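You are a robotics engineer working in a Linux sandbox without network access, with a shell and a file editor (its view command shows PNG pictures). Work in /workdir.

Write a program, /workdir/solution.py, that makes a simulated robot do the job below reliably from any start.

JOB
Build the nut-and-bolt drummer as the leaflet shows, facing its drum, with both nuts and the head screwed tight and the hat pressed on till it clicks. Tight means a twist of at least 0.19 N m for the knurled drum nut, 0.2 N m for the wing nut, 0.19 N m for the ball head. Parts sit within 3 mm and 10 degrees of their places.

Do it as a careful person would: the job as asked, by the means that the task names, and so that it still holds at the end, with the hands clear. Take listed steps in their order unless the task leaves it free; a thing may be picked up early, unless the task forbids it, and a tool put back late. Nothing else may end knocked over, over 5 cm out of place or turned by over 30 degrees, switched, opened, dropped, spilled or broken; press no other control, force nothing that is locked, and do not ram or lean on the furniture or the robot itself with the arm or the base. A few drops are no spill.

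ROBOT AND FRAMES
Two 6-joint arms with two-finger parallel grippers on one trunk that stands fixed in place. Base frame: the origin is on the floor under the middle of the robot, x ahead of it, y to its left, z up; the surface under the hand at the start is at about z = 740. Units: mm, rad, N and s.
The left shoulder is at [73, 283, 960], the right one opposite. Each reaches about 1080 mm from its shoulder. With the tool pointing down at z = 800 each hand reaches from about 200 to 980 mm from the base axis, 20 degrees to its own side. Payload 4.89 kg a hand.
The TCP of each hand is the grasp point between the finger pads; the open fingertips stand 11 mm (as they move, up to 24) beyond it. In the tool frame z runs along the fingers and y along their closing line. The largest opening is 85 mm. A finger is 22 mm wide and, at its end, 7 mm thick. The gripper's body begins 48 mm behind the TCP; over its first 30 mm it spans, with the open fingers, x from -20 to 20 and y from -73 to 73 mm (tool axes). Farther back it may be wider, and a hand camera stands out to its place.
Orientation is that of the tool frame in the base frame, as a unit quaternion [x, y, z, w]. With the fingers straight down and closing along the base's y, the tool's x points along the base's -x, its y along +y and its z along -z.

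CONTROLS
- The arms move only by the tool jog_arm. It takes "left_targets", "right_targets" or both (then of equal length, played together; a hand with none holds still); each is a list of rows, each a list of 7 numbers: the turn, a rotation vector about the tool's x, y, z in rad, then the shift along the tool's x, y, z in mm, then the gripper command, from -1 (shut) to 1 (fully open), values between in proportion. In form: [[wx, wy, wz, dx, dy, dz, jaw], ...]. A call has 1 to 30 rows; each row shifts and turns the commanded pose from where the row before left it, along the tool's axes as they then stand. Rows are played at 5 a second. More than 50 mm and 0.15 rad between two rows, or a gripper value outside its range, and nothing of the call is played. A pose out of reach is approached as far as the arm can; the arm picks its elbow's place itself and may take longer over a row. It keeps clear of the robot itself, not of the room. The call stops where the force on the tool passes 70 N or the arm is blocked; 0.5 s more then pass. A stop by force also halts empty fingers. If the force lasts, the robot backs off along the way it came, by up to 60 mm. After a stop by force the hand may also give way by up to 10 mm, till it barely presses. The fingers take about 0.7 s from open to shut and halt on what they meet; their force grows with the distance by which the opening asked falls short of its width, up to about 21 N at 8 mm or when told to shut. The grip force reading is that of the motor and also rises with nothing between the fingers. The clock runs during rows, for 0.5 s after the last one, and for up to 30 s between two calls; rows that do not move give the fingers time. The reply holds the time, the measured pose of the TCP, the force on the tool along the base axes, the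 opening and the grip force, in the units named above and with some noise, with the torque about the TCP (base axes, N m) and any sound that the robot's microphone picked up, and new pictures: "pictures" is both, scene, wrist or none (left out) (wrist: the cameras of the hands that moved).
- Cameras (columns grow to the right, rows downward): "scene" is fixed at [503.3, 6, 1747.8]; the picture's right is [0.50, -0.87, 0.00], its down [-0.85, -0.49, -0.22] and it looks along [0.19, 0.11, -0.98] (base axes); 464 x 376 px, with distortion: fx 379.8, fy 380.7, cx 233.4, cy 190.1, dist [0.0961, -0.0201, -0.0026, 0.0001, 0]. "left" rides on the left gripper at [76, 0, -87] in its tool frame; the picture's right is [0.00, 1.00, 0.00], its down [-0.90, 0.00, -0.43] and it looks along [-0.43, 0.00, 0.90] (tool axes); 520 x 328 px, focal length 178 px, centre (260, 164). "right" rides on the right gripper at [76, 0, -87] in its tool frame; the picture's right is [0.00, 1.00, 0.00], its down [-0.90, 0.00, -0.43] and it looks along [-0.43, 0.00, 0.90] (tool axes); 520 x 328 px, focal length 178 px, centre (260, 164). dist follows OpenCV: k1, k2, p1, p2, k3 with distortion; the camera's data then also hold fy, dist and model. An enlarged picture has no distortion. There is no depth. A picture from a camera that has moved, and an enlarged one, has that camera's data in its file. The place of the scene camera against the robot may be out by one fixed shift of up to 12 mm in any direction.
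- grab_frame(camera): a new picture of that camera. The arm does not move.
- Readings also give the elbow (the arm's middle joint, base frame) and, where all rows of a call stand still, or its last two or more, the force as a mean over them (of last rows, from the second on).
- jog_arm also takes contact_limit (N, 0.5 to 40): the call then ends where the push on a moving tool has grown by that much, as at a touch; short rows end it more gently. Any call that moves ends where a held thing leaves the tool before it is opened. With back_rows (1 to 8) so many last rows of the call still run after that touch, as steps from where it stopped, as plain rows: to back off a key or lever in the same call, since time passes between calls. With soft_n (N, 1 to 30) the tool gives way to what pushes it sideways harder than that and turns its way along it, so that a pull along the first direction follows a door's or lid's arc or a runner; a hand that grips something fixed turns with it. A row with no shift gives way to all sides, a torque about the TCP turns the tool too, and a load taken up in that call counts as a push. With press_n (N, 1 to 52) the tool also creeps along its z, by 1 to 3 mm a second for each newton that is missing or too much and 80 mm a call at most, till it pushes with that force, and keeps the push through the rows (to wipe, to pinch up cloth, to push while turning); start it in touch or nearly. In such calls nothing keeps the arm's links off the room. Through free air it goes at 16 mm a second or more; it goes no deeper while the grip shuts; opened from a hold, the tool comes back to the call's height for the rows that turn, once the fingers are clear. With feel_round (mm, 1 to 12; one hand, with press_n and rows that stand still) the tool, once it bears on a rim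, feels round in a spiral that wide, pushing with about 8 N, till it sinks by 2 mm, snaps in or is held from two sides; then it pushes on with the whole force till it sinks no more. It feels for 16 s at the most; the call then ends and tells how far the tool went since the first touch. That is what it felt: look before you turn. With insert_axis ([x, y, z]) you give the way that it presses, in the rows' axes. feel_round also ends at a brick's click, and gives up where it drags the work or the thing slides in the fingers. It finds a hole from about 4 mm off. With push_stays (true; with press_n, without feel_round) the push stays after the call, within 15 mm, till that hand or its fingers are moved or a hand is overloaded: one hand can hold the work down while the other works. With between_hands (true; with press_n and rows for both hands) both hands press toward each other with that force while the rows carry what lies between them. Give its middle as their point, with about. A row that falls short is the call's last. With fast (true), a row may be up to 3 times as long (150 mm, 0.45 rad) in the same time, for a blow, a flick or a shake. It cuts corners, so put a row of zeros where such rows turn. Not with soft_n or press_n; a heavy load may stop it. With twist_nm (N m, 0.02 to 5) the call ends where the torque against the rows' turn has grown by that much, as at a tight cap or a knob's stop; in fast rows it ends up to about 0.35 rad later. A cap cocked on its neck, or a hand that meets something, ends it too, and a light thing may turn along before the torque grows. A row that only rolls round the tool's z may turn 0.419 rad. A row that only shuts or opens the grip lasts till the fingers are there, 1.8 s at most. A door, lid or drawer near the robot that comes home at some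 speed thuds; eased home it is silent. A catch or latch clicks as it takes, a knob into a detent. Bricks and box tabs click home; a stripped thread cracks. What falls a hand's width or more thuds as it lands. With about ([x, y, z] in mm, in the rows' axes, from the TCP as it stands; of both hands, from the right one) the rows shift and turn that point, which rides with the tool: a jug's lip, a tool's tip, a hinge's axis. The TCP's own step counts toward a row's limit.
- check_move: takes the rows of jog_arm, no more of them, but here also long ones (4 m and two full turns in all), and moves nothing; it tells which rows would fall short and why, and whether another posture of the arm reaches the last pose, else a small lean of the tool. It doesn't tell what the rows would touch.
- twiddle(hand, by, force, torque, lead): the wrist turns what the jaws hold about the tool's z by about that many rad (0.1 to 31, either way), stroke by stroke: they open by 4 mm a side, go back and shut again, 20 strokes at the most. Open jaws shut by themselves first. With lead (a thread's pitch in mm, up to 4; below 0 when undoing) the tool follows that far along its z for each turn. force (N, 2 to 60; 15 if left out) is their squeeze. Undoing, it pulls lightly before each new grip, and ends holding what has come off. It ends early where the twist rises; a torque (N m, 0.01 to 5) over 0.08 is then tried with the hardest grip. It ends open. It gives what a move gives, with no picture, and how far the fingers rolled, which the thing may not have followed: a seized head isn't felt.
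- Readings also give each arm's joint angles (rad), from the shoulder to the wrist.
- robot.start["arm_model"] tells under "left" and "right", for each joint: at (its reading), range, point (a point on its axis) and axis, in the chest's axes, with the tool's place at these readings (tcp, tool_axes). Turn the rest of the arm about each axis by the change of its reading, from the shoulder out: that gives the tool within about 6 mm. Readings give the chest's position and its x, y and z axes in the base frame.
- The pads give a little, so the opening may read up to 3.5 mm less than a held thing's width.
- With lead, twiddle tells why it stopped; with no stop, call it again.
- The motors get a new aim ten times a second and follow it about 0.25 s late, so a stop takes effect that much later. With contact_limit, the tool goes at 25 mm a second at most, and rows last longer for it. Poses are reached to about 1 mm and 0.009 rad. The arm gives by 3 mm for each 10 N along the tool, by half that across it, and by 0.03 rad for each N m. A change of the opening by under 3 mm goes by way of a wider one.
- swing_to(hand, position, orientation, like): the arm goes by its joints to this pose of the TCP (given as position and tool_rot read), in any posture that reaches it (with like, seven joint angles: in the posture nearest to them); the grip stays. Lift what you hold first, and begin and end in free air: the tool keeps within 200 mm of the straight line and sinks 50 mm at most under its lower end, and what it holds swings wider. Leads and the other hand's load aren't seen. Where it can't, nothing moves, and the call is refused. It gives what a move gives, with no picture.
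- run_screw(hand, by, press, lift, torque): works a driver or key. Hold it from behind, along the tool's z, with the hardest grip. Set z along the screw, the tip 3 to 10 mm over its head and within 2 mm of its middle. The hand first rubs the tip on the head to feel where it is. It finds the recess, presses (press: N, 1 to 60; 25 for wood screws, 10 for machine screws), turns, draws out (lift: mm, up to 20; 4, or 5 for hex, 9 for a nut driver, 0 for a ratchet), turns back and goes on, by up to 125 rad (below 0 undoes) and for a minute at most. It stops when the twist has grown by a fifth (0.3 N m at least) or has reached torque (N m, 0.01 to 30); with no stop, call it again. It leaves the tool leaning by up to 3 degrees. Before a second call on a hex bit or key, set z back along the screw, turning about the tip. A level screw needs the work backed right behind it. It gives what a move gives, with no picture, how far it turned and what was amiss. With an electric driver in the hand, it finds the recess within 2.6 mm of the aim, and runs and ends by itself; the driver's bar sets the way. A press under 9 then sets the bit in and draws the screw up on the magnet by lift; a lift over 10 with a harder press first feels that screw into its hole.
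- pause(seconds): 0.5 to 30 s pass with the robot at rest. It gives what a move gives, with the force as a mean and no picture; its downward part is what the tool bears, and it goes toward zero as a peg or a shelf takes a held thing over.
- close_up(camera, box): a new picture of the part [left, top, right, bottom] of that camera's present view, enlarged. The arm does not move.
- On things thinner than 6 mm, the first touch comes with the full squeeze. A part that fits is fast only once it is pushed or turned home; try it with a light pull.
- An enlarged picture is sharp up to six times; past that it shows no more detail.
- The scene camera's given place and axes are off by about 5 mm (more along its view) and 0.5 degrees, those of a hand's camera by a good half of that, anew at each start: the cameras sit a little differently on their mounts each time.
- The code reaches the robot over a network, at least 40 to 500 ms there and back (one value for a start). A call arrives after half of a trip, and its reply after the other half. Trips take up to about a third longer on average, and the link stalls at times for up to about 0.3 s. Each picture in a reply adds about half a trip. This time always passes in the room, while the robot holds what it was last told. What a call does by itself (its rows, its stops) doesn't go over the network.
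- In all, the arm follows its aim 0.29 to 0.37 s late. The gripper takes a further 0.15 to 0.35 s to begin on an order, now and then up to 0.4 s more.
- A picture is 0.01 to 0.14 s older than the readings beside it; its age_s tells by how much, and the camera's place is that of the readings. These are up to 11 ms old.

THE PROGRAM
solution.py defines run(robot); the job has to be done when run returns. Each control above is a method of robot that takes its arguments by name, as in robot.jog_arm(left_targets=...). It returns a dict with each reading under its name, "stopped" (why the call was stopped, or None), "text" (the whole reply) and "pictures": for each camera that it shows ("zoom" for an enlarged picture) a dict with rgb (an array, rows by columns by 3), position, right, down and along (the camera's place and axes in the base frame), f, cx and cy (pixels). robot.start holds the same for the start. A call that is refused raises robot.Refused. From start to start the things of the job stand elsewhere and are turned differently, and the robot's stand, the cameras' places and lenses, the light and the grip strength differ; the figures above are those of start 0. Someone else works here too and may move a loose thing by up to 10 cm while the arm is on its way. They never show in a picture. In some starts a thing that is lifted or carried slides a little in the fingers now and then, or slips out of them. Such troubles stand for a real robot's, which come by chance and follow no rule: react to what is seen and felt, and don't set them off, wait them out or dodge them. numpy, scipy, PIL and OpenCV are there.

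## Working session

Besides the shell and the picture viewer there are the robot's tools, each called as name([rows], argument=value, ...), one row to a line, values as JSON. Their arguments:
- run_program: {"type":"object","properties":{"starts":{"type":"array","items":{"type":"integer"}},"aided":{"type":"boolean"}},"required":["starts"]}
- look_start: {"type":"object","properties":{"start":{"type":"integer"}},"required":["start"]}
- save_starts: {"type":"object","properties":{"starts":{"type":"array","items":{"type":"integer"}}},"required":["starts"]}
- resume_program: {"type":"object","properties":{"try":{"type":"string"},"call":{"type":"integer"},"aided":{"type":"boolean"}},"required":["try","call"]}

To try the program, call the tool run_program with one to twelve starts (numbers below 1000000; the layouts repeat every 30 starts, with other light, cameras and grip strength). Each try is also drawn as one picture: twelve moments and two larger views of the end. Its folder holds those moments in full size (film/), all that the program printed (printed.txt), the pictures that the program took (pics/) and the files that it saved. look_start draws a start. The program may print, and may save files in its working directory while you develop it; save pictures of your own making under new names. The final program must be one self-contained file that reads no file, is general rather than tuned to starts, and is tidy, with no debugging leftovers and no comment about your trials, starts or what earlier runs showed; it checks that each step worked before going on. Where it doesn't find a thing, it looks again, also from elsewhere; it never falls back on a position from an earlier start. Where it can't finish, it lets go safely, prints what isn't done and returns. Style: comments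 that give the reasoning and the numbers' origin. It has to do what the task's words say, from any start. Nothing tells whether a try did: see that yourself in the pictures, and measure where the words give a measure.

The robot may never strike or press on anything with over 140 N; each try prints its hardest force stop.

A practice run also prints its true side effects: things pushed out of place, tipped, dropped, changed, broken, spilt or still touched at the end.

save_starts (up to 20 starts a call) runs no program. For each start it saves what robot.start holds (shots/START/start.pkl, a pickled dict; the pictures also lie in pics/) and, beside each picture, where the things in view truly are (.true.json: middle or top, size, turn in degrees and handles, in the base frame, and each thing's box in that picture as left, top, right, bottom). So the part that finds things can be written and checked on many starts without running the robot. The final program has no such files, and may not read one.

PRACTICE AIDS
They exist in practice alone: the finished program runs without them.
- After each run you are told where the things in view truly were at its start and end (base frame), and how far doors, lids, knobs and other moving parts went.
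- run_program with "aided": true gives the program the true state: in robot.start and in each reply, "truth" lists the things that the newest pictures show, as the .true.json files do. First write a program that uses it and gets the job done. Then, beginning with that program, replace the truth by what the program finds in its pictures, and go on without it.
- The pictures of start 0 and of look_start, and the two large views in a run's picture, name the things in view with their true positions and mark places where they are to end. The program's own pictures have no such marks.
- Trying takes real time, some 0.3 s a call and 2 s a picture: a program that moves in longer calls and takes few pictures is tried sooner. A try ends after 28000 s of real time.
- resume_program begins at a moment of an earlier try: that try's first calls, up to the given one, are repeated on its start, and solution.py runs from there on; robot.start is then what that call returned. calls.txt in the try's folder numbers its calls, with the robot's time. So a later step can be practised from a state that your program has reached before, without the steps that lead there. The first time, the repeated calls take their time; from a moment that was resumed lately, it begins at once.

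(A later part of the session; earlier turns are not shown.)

```bash
cd /workdir && cat src/e_arm.py src/f_bench.py
```

```text
# ----------------------------------------------------------------------------
# The arms.
# ----------------------------------------------------------------------------

DOWN = pose(np.diag([-1.0, 1, -1]))     # fingers down, the camera on the robot's side
OPEN = 85.0


class Trouble(Exception):
    """The job can't go on."""


class Mishap(Trouble):
    """A step didn't work, but is worth another go after a new look."""


class Kinematics:
    """Closed-form joint angles of one arm, in the posture that it starts in."""

    def __init__(self, model, chest):
        point, axis, tcp = np.array(model["point"]), np.array(model["axis"]), np.array(model["tcp"])
        # The right arm is the mirror image of the left one, so all is worked out for the left.
        self.mirror = np.diag([1, np.sign(point[0, 1]), 1, 1])
        self.pivot = apply(self.mirror, point[0] + chest)
        self.offset = abs((tcp - point[0]) @ axis[1])
        self.upper, self.fore = (np.linalg.norm(np.cross(point[b] - point[a], axis[1]))
                                 for a, b in ((1, 3), (3, 4)))
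        self.link = abs((tcp - point[4]) @ axis[5])
        self.tool = np.linalg.norm(np.cross(tcp - point[5], axis[5]))
        self.range = np.delete(model["range"], 2, 0)
        # The elbow keeps off its stretched singularity and off the fold where the hand meets the arm.
        self.range[2] = 0.1, 2.66

    def solve(self, T, roomy=False):
        """The six angles and points along the wrist and forearm, or None out of reach.

        A roomy pose leaves the joints enough play for small corrections.
        """
        T = self.mirror @ T @ self.mirror
        x, z = T[:3, 0], T[:3, 2]
        wrist = T[:3, 3] - self.tool * z - self.pivot
        distance = np.hypot(*wrist[:2])
        if distance < 1.5 * self.offset:
            return None
        pan = np.arctan2(wrist[1], wrist[0]) + np.arcsin(self.offset / distance)
        ahead, aside = heading(pan), heading(pan + np.pi / 2)
        link = unit(np.cross(z, aside))
        inner = wrist - self.link * link
        u, v = inner @ ahead, inner[2]
        cos = (u * u + v * v - self.upper ** 2 - self.fore ** 2) / (2 * self.upper * self.fore)
        if abs(cos) > 1 or abs(z @ aside) > 0.95:
            return None
        elbow = np.arccos(cos)
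        lift = np.arctan2(u, v) - np.arctan2(self.fore * np.sin(elbow), self.upper + self.fore * cos)
        q = np.array([-pan, lift, elbow, lift + elbow - np.arctan2(-link[2], link @ ahead),
                      np.pi / 2 + np.arcsin(z @ aside), np.arctan2(np.cross(link, x) @ z, -link @ x)])
        if (q < self.range[:, 0] + roomy * np.array([.04, .04, .2, .04, .04, .1])).any() \
                or (q > self.range[:, 1] - roomy * np.array([.04, .04, .04, .04, .04, .1])).any():
            return None
        back = -(ahead * np.sin(lift + elbow) + Z * np.cos(lift + elbow))
        end = inner + self.offset * aside
        spine = [wrist + 60 * z, wrist, (wrist + inner) / 2, inner, (inner + end) / 2,
                 *(end + back * d for d in (0, 70, 140, 210))]
        return q, apply(self.mirror, np.array(spine) + self.pivot)

    def orientation(self, q):
        """The tool's orientation at the joint angles q."""
        T = turn(-Z * q[0]) @ turn(Y * (q[1] + q[2] - q[3])) @ turn(X * (q[4] - np.pi / 2)) \
            @ turn(Z * q[5]) @ DOWN
        return self.mirror @ T @ self.mirror


def fingertip(opening):
    """How far the fingertips stand beyond the TCP: they swing on 57 mm links, from 11 to 24 mm."""
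    return np.sqrt(57.0 ** 2 - (opening / 2 - 5.5) ** 2) - 32.6


def finger_boxes(opening):
    """Boxes (x0, x1, y0, y1, z0, z1) round the +y finger: pad, its backing, then the linkage."""
    y, z = opening / 2, fingertip(opening)
    return [(-11, 11, y, y + 7.5, z - 38, z),
            (-8, 8, y + 7, y + 14.5, z - 25, z - 6),
            (-8, 8, y + 7, y + 18, z - 40, z - 25),
            (-20, 20, y + 1.5, y + 15, z - 55, z - 39),
            (-14, 14, y + 7, y + 31, z - 58, z - 42),
            (-20, 20, 0, max(63, y + 31), -95, -48)]


def box_skin(box, spacing):
    axes = [np.linspace(a, b, int(np.ceil((b - a) / spacing)) + 1) for a, b in np.reshape(box, (3, 2))]
    points = lattice(*axes)
    return points[((points == box[::2]) | (points == box[1::2])).any(1)]


def both_fingers(points):
    return np.vstack([points, points * (1, -1, 1)])


# The hand behind the fingers, measured in a picture from the other hand: the round
# housing, the camera, its stalk and the small box opposite.
HOUSING = np.vstack([
    [38 * heading(a) + z * Z for a in np.arange(0, 6.2, 0.24) for z in np.arange(-80, -200, -9)],
    box_skin((61, 97, -15, 15, -112, -77), 8), box_skin((36, 65, -6, 6, -120, -98), 8),
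    box_skin((-54, -29, -22, 22, -118, -76), 8)])
LINK_BALL = 55 * sphere_points(50)      # the wrist and the forearm are about 100 mm thick


@lru_cache(maxsize=None)
def finger_clouds(opening):
    """Points on the slim ends of the fingers, and on their linkage."""
    boxes = finger_boxes(opening)
    return (both_fingers(np.vstack([box_skin(b, 2.5) for b in boxes[:3]])),
            both_fingers(np.vstack([box_skin(b, 5.5) for b in boxes[3:]])))


class Relief:
    """The height of the table and all on it, in 1 mm cells, to keep the arms clear of it."""

    CORNER, CELLS = np.array([100, -800]), (1250, 1700)

    def __init__(self, heights):
        self.heights = heights
        self._widened = {}

    @classmethod
    def level(cls, z):
        return cls(np.full(cls.CELLS, z, np.float32))

    def cells(self, points):
        row, column = ((points[..., k] + (0.5 - self.CORNER[k])).astype(int) for k in (0, 1))
        return row * self.CELLS[1] + column

    def raised(self, points):
        """A copy that reaches up to these points."""
        heights = self.heights.copy()
        np.maximum.at(heights.ravel(), self.cells(points).clip(0, heights.size - 1), points[:, 2].astype(np.float32))
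        return Relief(heights)

    def height(self, points, margin=0):
        """The greatest height within margin mm of each point."""
        if margin not in self._widened:
            form = cv2.MORPH_ELLIPSE if 1 < margin < 10 else cv2.MORPH_RECT
            self._widened[margin] = cv2.dilate(
                self.heights, cv2.getStructuringElement(form, (2 * margin + 1,) * 2))
        return self._widened[margin].take(self.cells(points), mode="clip")

    def gap(self, points, margin=0):
        return (points[:, 2] - self.height(points, margin)).min()


class Arm:
    """One arm with its gripper and its camera."""

    CAMERA = pose(np.array([[0, 1, 0], [-0.903, 0, -0.43], [-0.43, 0, 0.903]]).T, (76.3, 0, -86.4))
    PICTURE = np.array([520, 328])

    def __init__(self, robot, side):
        self.robot, self.side = robot, side
        self.kinematics = Kinematics(robot.start["arm_model"][side], robot.start["chest position"])
        self.focal = robot.start["pictures"][side]["f"]
        self.correction = np.eye(4)     # from the camera's given pose to its true one
        self.aim = OPEN                 # the opening asked for
        self.load = None                # points of what is held, in the tool frame
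        self.heard = ""                 # the sounds of the last move
        self.read(robot.start)
        self.commanded = self.pose      # the pose that the next row starts from
        # The camera's given place and the tool's reading differ by a fixed shift of a millimetre or two.
        self.bias = robot.start["pictures"][side]["position"] - (self.pose @ self.CAMERA)[:3, 3]

    def read(self, reply):
        def value(name):
            return np.array(reply[f"{self.side}_{name}"])
        self.pose = pose(Rotation.from_quat(value("tool_rot")).as_matrix(), value("position"))
        self.joints = np.delete(value("joint angles"), 2)
        self.opening = float(value("opening"))
        self.force, self.torque = value("wrist_force"), value("wrist_torque")
        return reply

    def fits(self, T, relief, openings=None, spare=0, load=None, roomy=True):
        """Whether the arm reaches T and is clear of the relief there, with spare mm in hand."""
        if load is not None and relief.gap(apply(T, load), spare) < spare:
            return False
        # The margins grow with the distance from the fingertips, as the hand's model gets rougher.
        for opening in openings or (self.opening,):
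            tips, linkage = finger_clouds(round(opening))
            if relief.gap(apply(T, tips), 1 + spare) < 0.5 + spare \
                    or relief.gap(apply(T, linkage), 3 + spare) < 2 + spare:
                return False
        if relief.gap(apply(T, HOUSING), 6 + spare) < 4 + spare:
            return False
        solution = self.kinematics.solve(T, roomy)
        return solution is not None and relief.gap((solution[1][:, None] + LINK_BALL).reshape(-1, 3), 15) > 5

    def rows(self, path):
        jaw = float(np.clip(self.aim / OPEN * 2 - 1, -1, 1))
        steps = (inverse(a) @ b for a, b in zip([self.commanded, *path], path))
        return [[*rotvec_of(step).tolist(), *step[:3, 3].tolist(), jaw] for step in steps]

    def play(self, path, rest=2, **options):
        """Follow a list of poses, then stand for some rows, since the arm lags its aim.

        Returns why the move was stopped, or None.
        """
        path = [*path, *[path[-1] if len(path) else self.commanded] * rest]
        rows, self.heard = self.rows(path), ""
        for first in range(0, len(rows), 30):
            reply = self.read(self.robot.jog_arm(**{f"{self.side}_targets": rows[first:first + 30]}, **options))
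            self.heard += str(reply.get("heard") or "")
            if reply["stopped"]:
                break
        self.reckon([self.commanded, *path] if reply["stopped"] else path[-1:] * 2)
        if "is now the measured" in reply["text"]:
            self.commanded = self.pose
        return reply["stopped"]

    def reckon(self, path):
        """Keep track of the commanded pose, which a call leaves somewhere on its path.

        The hand lands up to 0.7 mm off it, anew with each move; counting rows from
        the reading would add one such error to the next.
        """
        def distance(T):
            return np.linalg.norm((T - self.pose) * (60, 60, 60, 1))
        T = min((T for a, b in zip(path, path[1:]) for T in [a, *self.line(a, b, 0.2, 0.005)]), key=distance)
        share = np.interp(distance(T), (1, 3), (0.15, 1))   # far off, the robot has set it anew
        self.commanded = moved(T, T[:3, 3], share * np.r_[rotvec_of(self.pose @ inverse(T)), (self.pose - T)[:3, 3]])

    def line(self, a, b, step=45.0, turn_step=0.14):
        """Poses along the straight way from a to b, within a row's limits."""
        way, rotvec = b[:3, 3] - a[:3, 3], rotvec_of(b @ inverse(a))
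        n = int(max(1, np.ceil(np.linalg.norm(way) / step), np.ceil(np.linalg.norm(rotvec) / turn_step)))
        return [shift(way * k / n) @ turn_about(a[:3, 3], rotvec * k / n) @ a for k in range(1, n + 1)]

    def sweep(self, a, b):
        """As line, but turning the way the joints do, so that the wrist stays in its range."""
        ends = [self.kinematics.solve(T) for T in (a, b)]
        if any(end is None for end in ends):
            return None
        for n in itertools.count(int(np.linalg.norm(b[:3, 3] - a[:3, 3]) / 49) + 1):
            path = [shift(a[:3, 3] + t * (b - a)[:3, 3])
                    @ self.kinematics.orientation(ends[0][0] + t * (ends[1][0] - ends[0][0]))
                    for t in np.arange(1, n) / n] + [b]
            if all(np.trace(p[:3, :3].T @ q[:3, :3]) > 1 + 2 * np.cos(0.147)
                   for p, q in zip([a, *path], path)):
                return path

    def go(self, T, step=45.0, **options):
        return self.play(self.line(self.commanded, T, step), **options)

    def route(self, T, relief, opening):
        """A clear way to T in two lists of poses: up as far as needed; then across and down."""
        def lifted(end, z):
            higher = shift(Z * max(0, z - end[2, 3])) @ end
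            return higher if self.kinematics.solve(higher, roomy=True) else end

        start, a, b = self.commanded, self.commanded, T
        for z in min(start[2, 3], T[2, 3]) + np.arange(0, 400, 15):
            a, b = lifted(a, z), lifted(b, z)
            across = self.sweep(a, b)
            if across is None:
                continue
            checks = [p for u, v in zip([a, *across], across) for p in self.line(u, v, 16)]
            if self.fits(a, relief, None, 8, self.load, False) \
                    and all(self.fits(p, relief, (opening,), 8, self.load, False) for p in [a, *checks]):
                # A still row at each corner keeps the lagging arm from cutting it.
                return (self.line(start, a) + [a] if a[2, 3] > start[2, 3] else [],
                        across + ([b] + self.line(b, T, 30) if b[2, 3] > T[2, 3] else []))
        raise Mishap(f"the {self.side} hand has no clear way")

    def travel(self, T, relief, opening=None):
        """Go to T over everything; the fingers take on a new opening only once they are up in the clear."""
        for _ in range(3):
            rise, rest = self.route(T, relief, opening or self.opening)
            if opening in (None, self.aim):
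                stopped = self.play(rise + rest)
            else:
                stopped = (rise and self.play(rise, 0)) or self.grip(opening) or self.play(rest)
            if stopped:
                raise Mishap(f"the {self.side} hand was {stopped}")
            if np.linalg.norm((self.pose - T)[:3, 3]) < 5:
                return
        raise Mishap(f"the {self.side} hand falls short")

    def grip(self, opening):
        self.aim = opening
        return self.play([], 1)

    def centre(self, T, point, tolerance):
        """Nudge the hand sideways till a point of the tool frame is right over where it would be at T.

        The joints move in steps of 0.1 degrees, so each nudge lands up to 0.7 mm off anew.
        """
        for _ in range(5):
            miss = (apply(self.pose, point) - apply(T, point)) * (1, 1, 0)
            if np.linalg.norm(miss) < tolerance:
                break
            self.go(shift(-0.7 * miss) @ self.commanded, rest=1)

    def roll(self, T):
        """How far the wrist is rolled about the tool's z from the middle of its range, at an upright pose."""
        wrist = apply(self.kinematics.mirror, T[:3, 3]) - self.kinematics.pivot
        pan = np.arctan2(wrist[1], wrist[0]) + np.arcsin(self.kinematics.offset / np.hypot(*wrist[:2]))
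        return (self.kinematics.mirror[1, 1] * pan - np.arctan2(T[1, 0], T[0, 0])) % (2 * np.pi) - np.pi

    def spin(self, by, step, **options):
        """Roll about the tool's z, by step rad a row at most."""
        return self.play([self.commanded @ turn(Z * a) for a in np.linspace(0, by, int(abs(by) / step) + 2)[1:]],
                         **options)

    def look(self, points=None, blockers=()):
        """A picture, enlarged as far as still shows the points."""
        if points is None:
            picture = self.robot.grab_frame(camera=self.side)["pictures"][self.side]
        else:
            q = apply(inverse(self.pose @ self.CAMERA @ self.correction), points)
            pixels = np.clip(self.PICTURE / 2 + self.focal * q[:, :2] / np.maximum(q[:, 2:], 1),
                             0, self.PICTURE)
            half = np.clip((np.ptp(pixels, axis=0) / self.PICTURE).max(), 1 / 6, 1) * self.PICTURE / 2
            middle = np.clip((pixels.min(0) + pixels.max(0)) / 2, half, self.PICTURE - half)
            box = np.r_[middle - half, middle + half].round(2).tolist()
            picture = self.robot.close_up(camera=self.side, box=box)["pictures"]["zoom"]
        return View(picture, self.bias, self.correction, [(Fingers(self.opening), self.pose), *blockers])

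    def viewpoint(self, target, direction, distance, relief, yaw=None):
        """The handiest pose from which the camera sees target from about that direction."""
        now = np.arctan2(-self.pose[1, 0], -self.pose[0, 0])
        yaws = np.arange(-3, 4) * 30 * DEG if yaw is None else yaw * np.array([1, 0.8, 0.6])
        home = unit(apply(self.kinematics.mirror, self.kinematics.pivot) + 500 * Z - target)
        options = []
        # Rows 55 to 150 of the picture are well clear of the fingers and of its border.
        for rank, way in enumerate([direction, unit(direction + 0.4 * Z), unit(direction + 0.5 * home),
                                    unit(direction + 1.5 * home), unit(direction + 2 * Z), home]):
            for roll, col, row in itertools.product(yaws, (-0.6, -0.3, 0, 0.3, 0.6), (-0.6, -0.35, -0.08)):
                T = turn(Z * roll) @ DOWN
                lean = swing(T[:3, :3] @ self.CAMERA[:3, :3] @ (col, row, 1), -way)
                T = turn(lean) @ T
                T = shift(target + distance * way - apply(T, self.CAMERA[:3, 3])) @ T
                options.append((2 * rank + np.linalg.norm(lean) + 0.5 * abs(col) + 0.5 * abs(row + 0.35)
                                + (0.3 * abs(roll - now) + 0.2 * abs(roll) if yaw is None
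                                   else 2 * abs(roll - yaw)), T))
        for _, T in sorted(options, key=lambda option: option[0]):
            if self.fits(T, relief, (self.opening, OPEN), 10, self.load):
                return T
        return None


class Fingers:
    """The hand's own fingers, as something that blocks its camera's sight."""

    def __init__(self, opening):
        boxes = np.reshape(finger_boxes(opening), (-1, 3, 2)) + (-0.4, 0.4)
        self.boxes = np.vstack([boxes, boxes * np.array([1, -1, 1])[:, None]])

    def hides(self, points, eye):
        t = (self.boxes[:, None] - eye[:, None]) / (points - eye + 1e-9)[:, :, None]
        enter, leave = t.min(3).max(2), t.max(3).min(2)
        return ((enter < leave) & (enter < 1) & (leave > 0)).any(0)



# ----------------------------------------------------------------------------
# The workbench: what stands where, as far as it has been seen.
# ----------------------------------------------------------------------------

TABLE = 740.0       # the table's height as given; the base, once measured, refines it


def chroma(rgb):
    """Red against green and blue against green, which shadows hardly change."""
    logs = np.log(rgb + 8)
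    return logs[..., ::2] - logs[..., 1:2]


def find_mat(view):
    """The mat's pose, from the one green patch of its size, or None."""
    green = (chroma(view.blurred(1)) < (-0.1, 0.05)).all(2).astype(np.uint8)
    for contour in cv2.findContours(green, cv2.RETR_EXTERNAL, cv2.CHAIN_APPROX_NONE)[0]:
        border = view.ground(contour[:, 0], TABLE + MAT[2])
        centre, size, degrees = cv2.minAreaRect(border[:, :2].astype(np.float32))
        if np.allclose(sorted(size), MAT[:2], rtol=0.12):
            yaw = (degrees + 90 * (size[0] > size[1]) + 90) % 180 - 90
            return shift((*centre, TABLE + MAT[2])) @ turn(Z * yaw * DEG)
    return None


def disc(radius):
    return cv2.getStructuringElement(cv2.MORPH_ELLIPSE, (2 * radius + 1,) * 2)


class Bench:
    """The poses of the mat, the base, the leaflet and the parts, and the clutter round them."""

    def __init__(self):
        self.mat_shape, self.base_shape, self.leaflet_shape = mat_shape(), base_shape(), leaflet_shape()
        self.mat = self.base = self.leaflet = None
        self.clutter = {}       # for each patch looked at, points on top of its large things
        self.loose = {}         # part: pose
        self.built = {}         # part: pose on the base
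        self.tried = []         # tool poses of the grasps so far

    def floor(self, points, margin=0):
        """The height of the mat or the table under the points, with the mat grown by margin."""
        on_mat = (abs(apply(inverse(self.mat), points)[..., :2]) < np.divide(MAT[:2], 2) + margin).all(-1)
        return self.mat[2, 3] - MAT[2] * ~on_mat

    def assembly(self, but=None):
        return [(part.shape, self.base @ T) for part, T in self.built.items() if part is not but]

    def things(self, but=None):
        """(shape, pose) of the base and the parts."""
        return [(self.base_shape, self.base), *self.assembly(but),
                *((part.shape, T) for part, T in self.loose.items() if part is not but)]

    def relief(self, but=None):
        """The heights of everything but one part."""
        top = lattice(*(np.arange(-size / 2, size / 2, 0.7) for size in MAT[:2]), [0.0])
        for x, y, radius, height in PEGS:
            top[np.hypot(top[:, 0] - x, top[:, 1] - y) < radius, 2] = height
        points = [apply(self.mat, top), *self.clutter.values(),
                  *(apply(T, shape.skin) for shape, T in self.things(but))]
        if self.leaflet is not None:
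            points.append(apply(self.leaflet @ LEAFLET_LEAN,
                                lattice(np.arange(0, 298, 1.4), np.arange(-210, 210, 0.7), [0])))
        return Relief.level(self.mat[2, 3] - MAT[2]).raised(np.vstack(points))

    def strays(self, view, centre, half):
        """Places in a patch of the bench with edges that no known thing explains.

        Large things beside the mat (baskets, shirts) are noted as clutter on the way.
        """
        axes = [np.arange(-h - 45, h + 46.0) for h in half]     # with a border, to judge sizes
        points = centre + lattice(*axes, [0])
        points[:, 2] = self.floor(points) + 0.5

        def picture(values):
            return np.reshape(values, (len(axes[0]), len(axes[1]), -1)).astype(np.float32).squeeze()
        view.blockers += [(self.mat_shape, self.mat), *self.things()]
        if self.leaflet is not None:
            view.blockers.append((self.leaflet_shape, self.leaflet))
        shown = cv2.erode(picture(view.shows(points)), disc(5)) > 0
        on_mat, on_table = (picture(self.floor(points, m) == self.mat[2, 3] - MAT[2] * (m > 0)) > 0 for m in (-4, 5))
        rgb = cv2.remap(view.blurred(0.8), picture(view.project(points)[0]), None, cv2.INTER_LINEAR)

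        # Wood is redder than green and greener than blue by over 0.1; cloth and plastic aren't.
        red, blue = chroma(rgb).transpose(2, 0, 1)
        wood = (red > 0.07) & (blue < -0.14) & (red < -2 * blue)
        large = cv2.morphologyEx(picture(shown & on_table & ~wood), cv2.MORPH_CLOSE, disc(3))
        large = cv2.morphologyEx(large, cv2.MORPH_OPEN, disc(28), borderValue=0)
        inward = cv2.distanceTransform(large.astype(np.uint8), cv2.DIST_L2, 3).ravel()
        # Rims are up to 60 mm high and heaps up to 120; what is seen may lie at any such height.
        foot, height = points[inward > 0], (57 + inward[inward > 0]).clip(62, 120)
        self.clutter[tuple(centre.round())] = np.vstack([
            foot + (view.eye - foot) * (1, 1, 0) * h / (view.eye[2] - foot[:, 2:]) + np.outer(height, Z)
            for h in (0, 60)])

        gx, gy = np.gradient(np.log(rgb + DARK) @ CONTRASTS, axis=(0, 1))
        edges = (dot(gx, gx) + dot(gy, gy) > 0.09 ** 2) & shown & (on_mat | on_table) \
            & (cv2.dilate(large, disc(6)) == 0)
        crowd = cv2.GaussianBlur(picture(edges), (0, 0), 10)
        peaks = (crowd == cv2.dilate(crowd, disc(12))) & (crowd > 0.08)
        return list(points[peaks.ravel() & (abs(points - centre)[:, :2] <= np.add(half, 6)).all(1)])

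    def rests(self, part, T):
        """A factor, 1 where the part at T lies on the mat, the table, the base's plate or a peg."""
        corners, middle = apply(T, part.shape.corners), part.middle(T)
        sunk = (self.floor(corners, -2) - corners[:, 2]).max()
        afloat = corners[:, 2].min() - self.floors(middle, part.shape.radius)[1]
        return 1 - 0.1 * np.clip(max(sunk, afloat) - 2.5, 0, 4)

    def floors(self, place, radius):
        """The lowest and the highest level that a part within radius of place may rest on."""
        low, high = self.floor(place, -radius), self.floor(place, radius)
        x, y, _ = apply(inverse(self.mat), place)
        perches = [height for px, py, _, height in PEGS if np.hypot(x - px, y - py) < radius]
        x, y, _ = apply(inverse(self.base), place)
        perches += [top for px, top in (FIGURE, DRUM, CYMBAL, HEAD_PEG) if np.hypot(x - px, y) < radius + 20]
        return low, high + max([PLATE * (abs(x) < 80 + radius and abs(y) < 36 + radius), *perches])

    def matches(self, part, views, place, count, hints=()):
        """(score, pose) for the likeliest poses of the part near place, and for those hinted at."""
        guesses = part.stencils.guesses(views, place, self.floors(place, part.shape.radius + 10), count)
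        found = []
        for T in [*hints, *(shake(part.shape, T, views, 1.5 * part.stencils.cell)
                            for match, T in guesses if match > 0.24)]:
            T = fit(part.shape, shake(part.shape, T, views, 1.5), views)
            found.append((support(part.shape, T, views) * self.rests(part, T), part.righted(T)))
        return found

    def is_free(self, part, T):
        """Whether the part could be at T without sharing its room with a known thing."""
        points = apply(T, part.cloud[::4])
        return all((shape.depth(apply(inverse(other), points)) > -0.5).mean() < 0.12
                   for shape, other in self.things(but=part)
                   if np.linalg.norm(apply(other, shape.middle) - part.middle(T)) < shape.radius + part.shape.radius)
```

```bash
cd /workdir && cat src/g_grasp.py src/h_scout.py
```

```text
# ----------------------------------------------------------------------------
# Choosing a grasp that works both where the part lies and where it has to go.
# ----------------------------------------------------------------------------

BACK_OFF = 24.0     # mm from which the fingers come in along their own axis
LONGEST_SLIDE = 12.0
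SCRAPE = 2.0        # mm by which a grasp may call for fingertips under the floor; they then close along it
STEEPEST = 66 * DEG     # leaning more, the hand's housing meets the table


@dataclass
class Plan:
    cost: float
    hold: np.ndarray    # the tool's pose in the part's frame
    width: float
    opening: float
    scrapes: bool       # the part is so low that the fingertips must touch the floor
    goal: np.ndarray    # the part's pose when it is let go
    final: bool         # the goal is its place in the drummer, not a spot to take it anew from


@lru_cache(maxsize=None)
def grasps(part):
    """All ways to hold the part, as arrays of (tool pose in the part's frame, width, weakness)."""
    found = []
    for frame, width, length, shaky, skew in part.pinches:
        touch = np.linspace(-length / 2, length / 2, 25)
        heights = np.unique([0, *np.array([-0.4, 0.4]) * length * (length > 6)])
        for pitch, flip in itertools.product(np.arange(0, 360, 15) * DEG, (0, np.pi)):
            axes = turn(Y * pitch) @ DOWN @ turn(Z * flip)
            # The point at this height of the line of touch lies at (aside, deep) on the pad.
            height, aside, deep = lattice(heights, (0, -6, 6), (1.5, 3, 4.5, 6.5, 9, 13)).T[..., None]
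            on_pad = np.minimum(11 - skew * abs(axes[0, 0]) - abs(aside + (touch - height) * axes[2, 0]),
                                deep - (touch - height) * axes[2, 2])
            span = length * (on_pad > 0.5).mean(1)
            lever = np.linalg.norm(apply(frame, height * Z) - part.shape.centroid, axis=1)
            weakness = shaky + 2.5 / on_pad.max(1).clip(None, 8) + (3 + 0.1 * lever) / (span + 3) \
                + 0.02 * abs(aside[:, 0])
            holds = np.tile(axes, (len(height), 1, 1))
            holds[:, :3, 3] = height * Z - aside * axes[:3, 0] \
                - (fingertip(width) - deep - skew * abs(axes[0, 2])) * axes[:3, 2]
            found.append((frame @ holds, np.full(len(holds), width), weakness))
    return [np.concatenate(column) for column in zip(*found)]


def fingers_pass(part, hold, width):
    """Whether only the pads meet the part as the fingers come in and shut."""
    x, y, z = apply(inverse(hold), part.cloud).T
    x, y, tip = abs(x), abs(y) - width / 2, fingertip(width)
    return not (((x < 12) & (z < tip + 0.5) & (y > 0.7)) | ((x < 22) & (z < tip - 37) & (y > 0.7))
                | (z < -44)).any()


def seat_pose(part, yaw=0.0):
    """The part's place, in the base's frame."""
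    return shift((part.post[0], 0, part.seat)) @ turn(Z * yaw)


def awkwardness(T, roll=0.06):
    """A cost for leaning the tool and for rolling its camera away from the robot's side."""
    lean = angle(T[..., :3, 2], -Z)
    return np.where(lean < STEEPEST, 0.8 * lean ** 2, np.inf) + roll * np.arctan2(T[..., 1, 0], -T[..., 0, 0]) ** 2


def seat_for(arm, bench, relief, part, hold, openings):
    """The best pose on its post to which the part can be taken in this hold, or None."""
    seats = sorted((bench.base @ seat_pose(part, yaw * DEG) for yaw in part.yaws),
                   key=lambda seat: awkwardness(seat @ hold))
    # Where the fingers can't follow, a part that is well on its post may slide the last bit.
    for slide_down, seat in itertools.product((0, 5, LONGEST_SLIDE), seats[:12]):
        goal = shift(slide_down * Z) @ seat
        if slide_down <= max(0, part.reach - 5) and all(arm.fits(T, relief, openings, 1) for T in (
                goal @ hold, goal @ hold @ shift(-BACK_OFF * Z), shift(Z * (part.reach + 30)) @ seat @ hold)):
            return goal
    return None


def free_spots(bench, relief, part, lying):
    """Places on the mat with room round them, the roomiest and nearest first."""
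    spots = apply(bench.mat, lattice(np.arange(-80, 81, 10), np.arange(-220, 221, 10), [0]))
    room = sum(10.0 * (relief.height(spots, margin) < spots[:, 2] + 2) for margin in (20, 30, 40, 50))
    fresh = np.linalg.norm((spots - part.middle(lying))[:, :2], axis=1) > 30
    merit = room - 0.08 * np.linalg.norm(spots[:, :2], axis=1) - 0.03 * abs(spots[:, 1])
    chosen = []
    for k in np.argsort(-merit):
        if fresh[k] and room[k] + 10 > part.shape.radius - 5 \
                and all(np.linalg.norm(spots[k] - other) > 50 for other in chosen):
            chosen.append(spots[k])
    return chosen[:3]


def spot_for(arm, relief, spots, part, up, hold, openings):
    """A pose on a free spot where the part can be set down this way up and in this hold, or None."""
    options = []
    for (rank, spot), yaw in itertools.product(enumerate(spots), np.arange(0, 360, 30) * DEG):
        T = turn(Z * yaw) @ turn(swing(up, Z))
        T = shift(spot - (*part.middle(T)[:2], (part.shape.corners @ up).min())) @ T
        if arm.kinematics.solve(T @ hold):
            # With its top toward the robot, a lying part is easy to stand up afterwards.
            options.append((0.3 * rank + awkwardness(T @ hold) + T[0, 2], T))
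    for _, T in sorted(options, key=lambda option: option[0])[:16]:
        if all(arm.fits(shift(SCRAPE * Z) @ T @ hold @ shift(-back * Z), relief, openings) for back in (0, BACK_OFF)):
            return T
    return None


@lru_cache(maxsize=None)
def landings(part):
    """Ways up in which the part may be let go on the mat, and a cost for how it then comes to rest."""
    ups = np.vstack([Z, -Z, sphere_points(4000)])       # 3 degrees apart
    tree = KDTree(ups)
    near = tree.query(ups, 20)[1]
    # It keeps tipping the way that lowers its centre of mass most.
    height = ((part.shape.centroid - part.shape.corners) @ ups.T).max(0)
    rest = near[np.arange(len(ups)), height[near].argmin(1)]
    for _ in range(7):
        rest = rest[rest]
    tilt = np.arccos(abs(ups[rest, 2]) if part.reversible else ups[rest, 2])
    cost = 2.5 * (tilt - tilt.min())[near].max(1) + 1.2 * angle(ups, ups[rest])
    some = tree.query(np.vstack([Z, -Z, sphere_points(700)]))[1]
    return ups[some], cost[some]


def finger_corners(holds, openings):
    """The four outer corners of the fingertips, for arrays of tool poses and of openings for each."""
    for x, side in itertools.product((-11, 11), (-1, 1)):
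        yield (np.stack(np.broadcast_arrays(x, side * (openings / 2 + 7.5), fingertip(openings), 1), -1)
               @ holds.mT)[..., :3]


def mounting_costs(part, holds):
    """For each hold, the cost of putting the part on its post with it."""
    costs = awkwardness(holds, roll=0)
    if part.twist or part.snaps:    # these need the tool's axis on the post's
        aside = np.linalg.norm(np.cross(holds[:, :3, 2], holds[:, :3, 3]), axis=1)
        costs[(angle(holds[:, :3, 2], -Z) > DEG) | (aside > 1)] = np.inf
    # The post's tip must stay out of the palm.
    x, _, z = ((Z * (part.reach - LONGEST_SLIDE) - holds[:, None, :3, 3]) @ holds[:, :3, :3])[:, 0].T
    return np.where((abs(x) < 30) & (z < -45), np.inf, costs)


def landing_costs(part, holds, widths):
    """For each hold, the least cost of setting the part down with it, and the way up for that."""
    ups, costs = landings(part)
    lean = np.arccos(np.clip(-holds[:, :3, 2] @ ups.T, -1, 1))
    gap = reduce(np.minimum, (corner[:, 0] @ ups.T for corner in finger_corners(holds, widths[:, None] + 3))) \
        - (part.shape.corners @ ups.T).min(0)
    costs = np.where((lean < STEEPEST) & (gap > 1 - SCRAPE), costs + 0.8 * lean ** 2 + 0.5 * (gap < 1), np.inf)
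    return costs.min(1), ups[costs.argmin(1)]


def plan_grasp(arm, bench, part):
    """The best way for this arm to take the part toward its place, or None.

    If no hold serves for both ends, the part is set down on the mat as nearly
    upright as can be, to be taken anew from there.
    """
    relief = bench.relief(but=part)
    lying = bench.loose[part]
    # The part's height is off by up to 2 mm against the relief's, but it is known to rest on it.
    corners = apply(lying, part.shape.corners)
    lying = shift(-Z * np.clip((corners[:, 2] - bench.floor(corners, -2)).min(), -2, 2)) @ lying
    holds, widths, weakness = grasps(part)
    picks = lying @ holds
    # Each hold comes with choices, at a cost: the gap a side, the spare room, and whether it scrapes.
    gaps, spares, scrapes, penalties = np.array([(5, 1, 0, 0), (3, 1, 0, 0.3), (2.5, 0, 0, 0.8), (2.5, 0, SCRAPE, 1.8)]).T
    costs = (weakness + awkwardness(picks))[:, None] + penalties
    for T in bench.tried:       # what has failed on this spot is likely to fail again
        costs[(np.linalg.norm((picks - T)[:, :3, 3], axis=1) < 12) & (abs(picks[:, :3, 1] @ T[:3, 1]) > 0.9)] += 0.5
    for corner in finger_corners(picks, widths[:, None] + 2 * gaps):    # a quick first test
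        costs[corner[..., 2] + scrapes < relief.height(corner, 1) + 0.5 + spares] = np.inf
    some = np.isfinite(costs).any(1)
    holds, widths, picks, costs = holds[some], widths[some], picks[some], costs[some]

    landing, ups = landing_costs(part, holds, widths)
    total = costs + np.array([mounting_costs(part, holds), 3 + landing])[..., None]
    spots = free_spots(bench, relief, part, lying)
    failures = [0, 0]
    for aside, k, choice in zip(*np.unravel_index(np.argsort(total, None)[:12000], total.shape)):
        if total[aside, k, choice] == np.inf or failures[aside] > 200:
            continue
        openings, pick = (widths[k], widths[k] + 2 * gaps[choice]), shift(scrapes[choice] * Z) @ picks[k]
        way = [pick @ shift(-BACK_OFF * Z * t) for t in (0, 0.33, 0.67, 1)] + [shift(40 * Z) @ pick]
        if fingers_pass(part, holds[k], widths[k]) and all(arm.fits(T, relief, openings, int(spares[choice])) for T in way):
            goal = spot_for(arm, relief, spots, part, ups[k], holds[k], openings) if aside \
                else seat_for(arm, bench, relief, part, holds[k], openings)
            if goal is not None:
                return Plan(total[aside, k, choice], holds[k], *openings, scrapes[choice] > 0, goal, not aside)
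            failures[aside] += 1
    return None


# ----------------------------------------------------------------------------
# Looking round with the hand cameras.
# ----------------------------------------------------------------------------

SURE = 0.36         # a support that wrong matches hardly ever reach
LIKELY = 0.27       # the least support of a right match, in poor light or half hidden
FAINT = 0.2         # the same from one side, between the fingers
BALL = sphere_points(30)
THREE_SIDES = [heading(245 * DEG, 36 * DEG), heading(115 * DEG, 36 * DEG), heading(np.pi, 3 * DEG)]
LOW_SIDES = [heading(215 * DEG, 55 * DEG), heading(145 * DEG, 55 * DEG)]    # these show heights best


class Scout:
    """Keeps the bench's picture up to date, and only one arm at a time over it."""

    def __init__(self, robot):
        self.arms = Arm(robot, "left"), Arm(robot, "right")
        self.bench, self.parts = Bench(), kit()
        self.arm = self.arms[1]
        self.calibrated = set()

    def relief(self, but=None):
        # Until the leaflet is found, the hands stay as high as they start.
        return Relief.level(TABLE + 280) if self.bench.leaflet is None else self.bench.relief(but)

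    def park(self):
        self.arm.travel(shift(apply(self.arm.kinematics.mirror, (450, 480, TABLE + 325))) @ DOWN, self.relief(), OPEN)

    def use(self, arm):
        if arm is not self.arm:
            self.park()
            self.arm = arm
        if self.bench.leaflet is not None and arm not in self.calibrated:
            self.calibrate()

    def face(self, target, direction, distance, yaw=None):
        """Bring the camera to a viewpoint; False if there is none."""
        relief = self.relief()
        T = self.arm.viewpoint(target, direction, distance, relief, yaw)
        if T is not None:
            self.arm.travel(T, relief, OPEN if self.arm.load is None else None)
        return T is not None

    def get_bearings(self):
        """Find the mat, the base on it and the leaflet behind it."""
        bench = self.bench
        self.use(self.arms[0])
        for x, y in ((600, 30), (500, 250), (500, -150), (750, 100)):
            self.arm.travel(shift((x, y, TABLE + 410)) @ turn(-0.15 * Y) @ DOWN, self.relief())
            bench.mat = find_mat(self.arm.look())
            if bench.mat is not None:
                break
        else:
            raise Trouble("the mat with the kit is not to be seen")
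        self.find_base()
        self.find_leaflet()
        self.calibrate()
        self.face(bench.mat[:3, 3], Z, 450)
        bench.mat[2, 3] = bench.base[2, 3]
        bench.mat = fit(bench.mat_shape, bench.mat, [self.arm.look(apply(bench.mat, 1.1 * bench.mat_shape.corners))],
                        (10, 6, 4, 4), (bench.mat, STANDING))
        self.find_leaflet()

    def find_base(self):
        bench, shape = self.bench, self.bench.base_shape
        for azimuth in (180, 130, 230):
            self.face(bench.mat[:3, 3], heading(azimuth * DEG, 20 * DEG), 440)
            view = self.arm.look(apply(bench.mat, lattice((-170, 130), (-220, 220), [0])))
            T = slide(shape, bench.mat, view, 150, np.arange(0, 180, 4) * DEG)
            # The plate looks the same from either end; the posts tell them apart.
            options = [fit(shape, shake(shape, T @ turn(Z * yaw), [view], 6), [view]) for yaw in (0, np.pi)]
            scores = [support(shape, option, [view]) for option in options]
            log('base', T[:3, 3], scores) #DEV
            if max(scores) > LIKELY:
                bench.base = T @ turn(Z * np.pi * np.argmax(scores))
                return
        raise Trouble("the drummer's base is not to be seen")

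    def find_leaflet(self):
        shape, behind = self.bench.leaflet_shape, self.bench.mat @ shift((MAT[0] / 2 + 60, 0, -MAT[2]))
        for azimuth in (180, 150, 210):
            self.face(apply(behind, shape.middle), heading(azimuth * DEG, 35 * DEG), 480)
            view = self.arm.look(apply(behind, shape.middle + 1.5 * (shape.corners - shape.middle)))
            T = slide(shape, behind, view, 140, np.arange(-30, 31) * DEG)
            T = fit(shape, T, [view], (10, 6, 4, 4), (T, STANDING))
            log('leaflet', T[:3, 3], rotvec_of(T) / DEG, support(shape, T, [view])) #DEV
            if support(shape, fit(shape, T, [view], (8, 6, 4, 4)), [view]) > LIKELY:
                self.bench.leaflet = T
                return
        raise Trouble("the leaflet, which the arms must keep clear of, is not to be seen")

    def calibrate(self):
        """Learn how the camera sits on its mount, and the base's exact pose, from seven sides."""
        arm, bench = self.arm, self.bench
        wide, close = [], []
        for azimuth, tilt, distance, yaw in ((180, 15, 260, 0), (0, 0, 190, 100), (90, 38, 200, 40), (0, 0, 170, 0),
                                             (270, 38, 200, -40), (0, 0, 190, -100), (180, 40, 210, 0)):
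            if self.face(apply(bench.base, 70 * Z), heading(azimuth * DEG, tilt * DEG), distance, yaw * DEG):
                wide.append(arm.look(apply(bench.base, lattice((-95, 95), (-50, 50), (0, 60))), bench.assembly()))
                close += [arm.look(apply(bench.base, [(x, 0, top - 10)]), bench.assembly()) for x, top in (FIGURE, CYMBAL)]
        # The plate's lone edges can't be mistaken for each other, so it leads the way.
        T, correction = fit_camera(plate(Shape(2.0, 2.0)), bench.base, wide, arm.correction, (12, 12, 8, 8, 5, 3, 2))
        T, correction = fit_camera(bench.base_shape, T, wide + close, correction, (2, 1.5, 1, 1, 0.7, 0.7, 0.5, 0.5, 0.4))
        log('cal', arm.side, T[:3, 3], rotvec_of(T) / DEG, correction[:3, 3], rotvec_of(correction) / DEG, len(wide), support(bench.base_shape, T, close)) #DEV
        if len(wide) < 4 or support(bench.base_shape, T, close) < LIKELY:
            raise Trouble(f"the {arm.side} camera could not be calibrated")
        arm.correction, bench.base = correction, T
        self.calibrated.add(arm)

    def photograph(self, places, radius, distance, blockers=()):
        """For each of some places that lie close together, views from three sides."""
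        views = [[self.arm.look(place + radius * BALL, blockers) for place in places]
                 for direction in THREE_SIDES if self.face(np.mean(places, 0), direction, distance)]
        if not views:
            raise Mishap(f"the {self.arm.side} camera can't get near")
        return list(zip(*views))

    def nearer_arm(self, place):
        """The arm to look at a place with; the one in use is kept while it reaches well."""
        reach = [np.hypot(*(apply(arm.kinematics.mirror, place) - arm.kinematics.pivot)[:2]) for arm in self.arms]
        return self.arm if reach[self.arms.index(self.arm)] < 780 else self.arms[int(np.argmin(reach))]

    def survey(self, near=None, lean=Z):
        """Go over the bench, or the patches near a place, and name the things not yet known."""
        bench, half = self.bench, np.array([85, 100])
        rows = lattice((300, 100, -100, -300), (-205, -35, 135), [0])[:, [1, 0, 2]].reshape(4, 3, 3)
        rows[1::2] = rows[1::2, ::-1]
        places = []
        for centre in apply(bench.mat, rows.reshape(-1, 3)):
            if near is None or (abs(centre - near)[:2] < half + 115).all():
                self.use(self.nearer_arm(centre))
                if self.face(centre, lean, 380, 0):
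                    view = self.arm.look(centre + lattice(*zip(-half - 25, half + 50), [0]))
                    places += bench.strays(view, centre, half)
        log('places', *[p[:2].round() for p in places]) #DEV
        candidates = []
        while places:
            places.sort(key=lambda place: np.linalg.norm(place - self.arm.pose[:3, 3]))
            first = places[0]
            group = [place + 12 * Z for place in places if np.linalg.norm(place - first) < 150]
            places = [place for place in places if np.linalg.norm(place - first) >= 150]
            self.use(self.nearer_arm(np.mean(group, 0)))
            for place, views in zip(group, self.photograph(group, 50, 290)):
                candidates += [(*match, part) for part in self.parts if part not in bench.built
                               for match in bench.matches(part, views, place, 3)]
        # The best matches go first; no part can be in two places, nor two parts in one.
        named = set()
        for score, T, part in sorted(candidates, key=lambda candidate: -candidate[0]):
            if part not in named and score > (SURE if part in bench.loose else LIKELY) and bench.is_free(part, T):
                bench.loose[part] = T
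                named.add(part)
                log('  named', part.name, round(score, 2), part.middle(T), round(angle(T[:3, 2], Z) / DEG)) #DEV

    def inspect(self, part):
        """Measure a loose part from close by; forget its pose if it is no longer there."""
        last = self.bench.loose[part]
        views, = self.photograph([part.middle(last)], part.shape.radius + 12, 210)
        score, T = max(self.bench.matches(part, views, part.middle(last), 8, [last]), key=lambda match: match[0])
        log('inspect', part.name, round(score, 2), part.middle(T), part.middle(T) - part.middle(last), round(angle(T[:3, 2], Z) / DEG)) #DEV
        del self.bench.loose[part]
        if score > LIKELY and self.bench.is_free(part, T):
            self.bench.loose[part] = T
        return part in self.bench.loose

    def look_at(self, part, T):
        return [self.arm.look(part.middle(T) + (part.shape.radius + 8) * BALL, self.bench.things(but=part))]

    def look_at_base(self, part, T):
        """A view of the whole base and a sharper one of the part's post, with the part at T in the way."""
        bench, (x, top) = self.bench, part.post
        blockers = [*bench.assembly(but=part), (part.shape, T)]
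        return [self.arm.look(apply(bench.base, points), blockers)
                for points in (1.1 * bench.base_shape.corners, lattice((x - 25, x + 25), (-25, 25), (PLATE, top)))]

    def track_base(self, views):
        """Follow the base, which stands loose and creeps as it is worked on."""
        bench, shape = self.bench, self.bench.base_shape
        for reach in (0, 4, 10):
            T = shake(shape, bench.base, views, reach) if reach else bench.base
            T = fit(shape, T, views, (2, 1.5, 1, 1), (bench.base, STANDING))
            log('base', views[0].file, reach, round(support(shape, T, views), 2), (T - bench.base)[:2, 3], rotvec_of(T @ inverse(bench.base))[2:] / DEG) #DEV
            if support(shape, T, views) > LIKELY:
                bench.base = T
                return
        self.find_base()
        self.calibrate()
        raise Mishap("the base wasn't where it had stood")

    def find_on_post(self, part):
        """Measure a part that should be on its post, and return how far it is over its seat."""
        bench = self.bench
        guess, close, wide = bench.built[part], [], []
        for side in LOW_SIDES:
            if self.face(part.middle(bench.base @ guess), side, 200):
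                close += self.look_at(part, bench.base @ guess)
                wide += self.look_at_base(part, bench.base @ guess)
        if not close:
            raise Mishap(f"the {self.arm.side} camera can't get near")
        self.track_base(wide)
        for view in wide:
            view.blockers[-1] = bench.base_shape, bench.base
        # If it isn't where it was left, it may have stuck anywhere along the post.
        for views, lifts in ((close, (0, 3, -3)), (wide, np.arange(0, part.reach + 3, 3) + part.seat - guess[2, 3])):
            options = [fit(part.shape, shake(part.shape, T, views, 2.5), views, prior=(T, ON_A_POST))
                       for T in (shift(lift * Z) @ bench.base @ guess for lift in lifts)]
            score, T = max(((support(part.shape, T, views), T) for T in options), key=lambda match: match[0])
            log('on post', views[0].file, round(score, 2), (inverse(bench.base @ seat_pose(part)) @ T)[:3, 3], rotvec_of(inverse(bench.base @ guess) @ T) / DEG) #DEV
            [show(v, [(part.shape, T)]) for v in views]; tru(self, part.name) #DEV
            x, y, z = (inverse(bench.base) @ T)[:3, 3]
            if score > LIKELY and np.hypot(x - part.post[0], y) < 4.5:
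                bench.built[part] = inverse(bench.base) @ T
                return z - part.seat
        del bench.built[part]
        raise Mishap("it isn't on its post")
```

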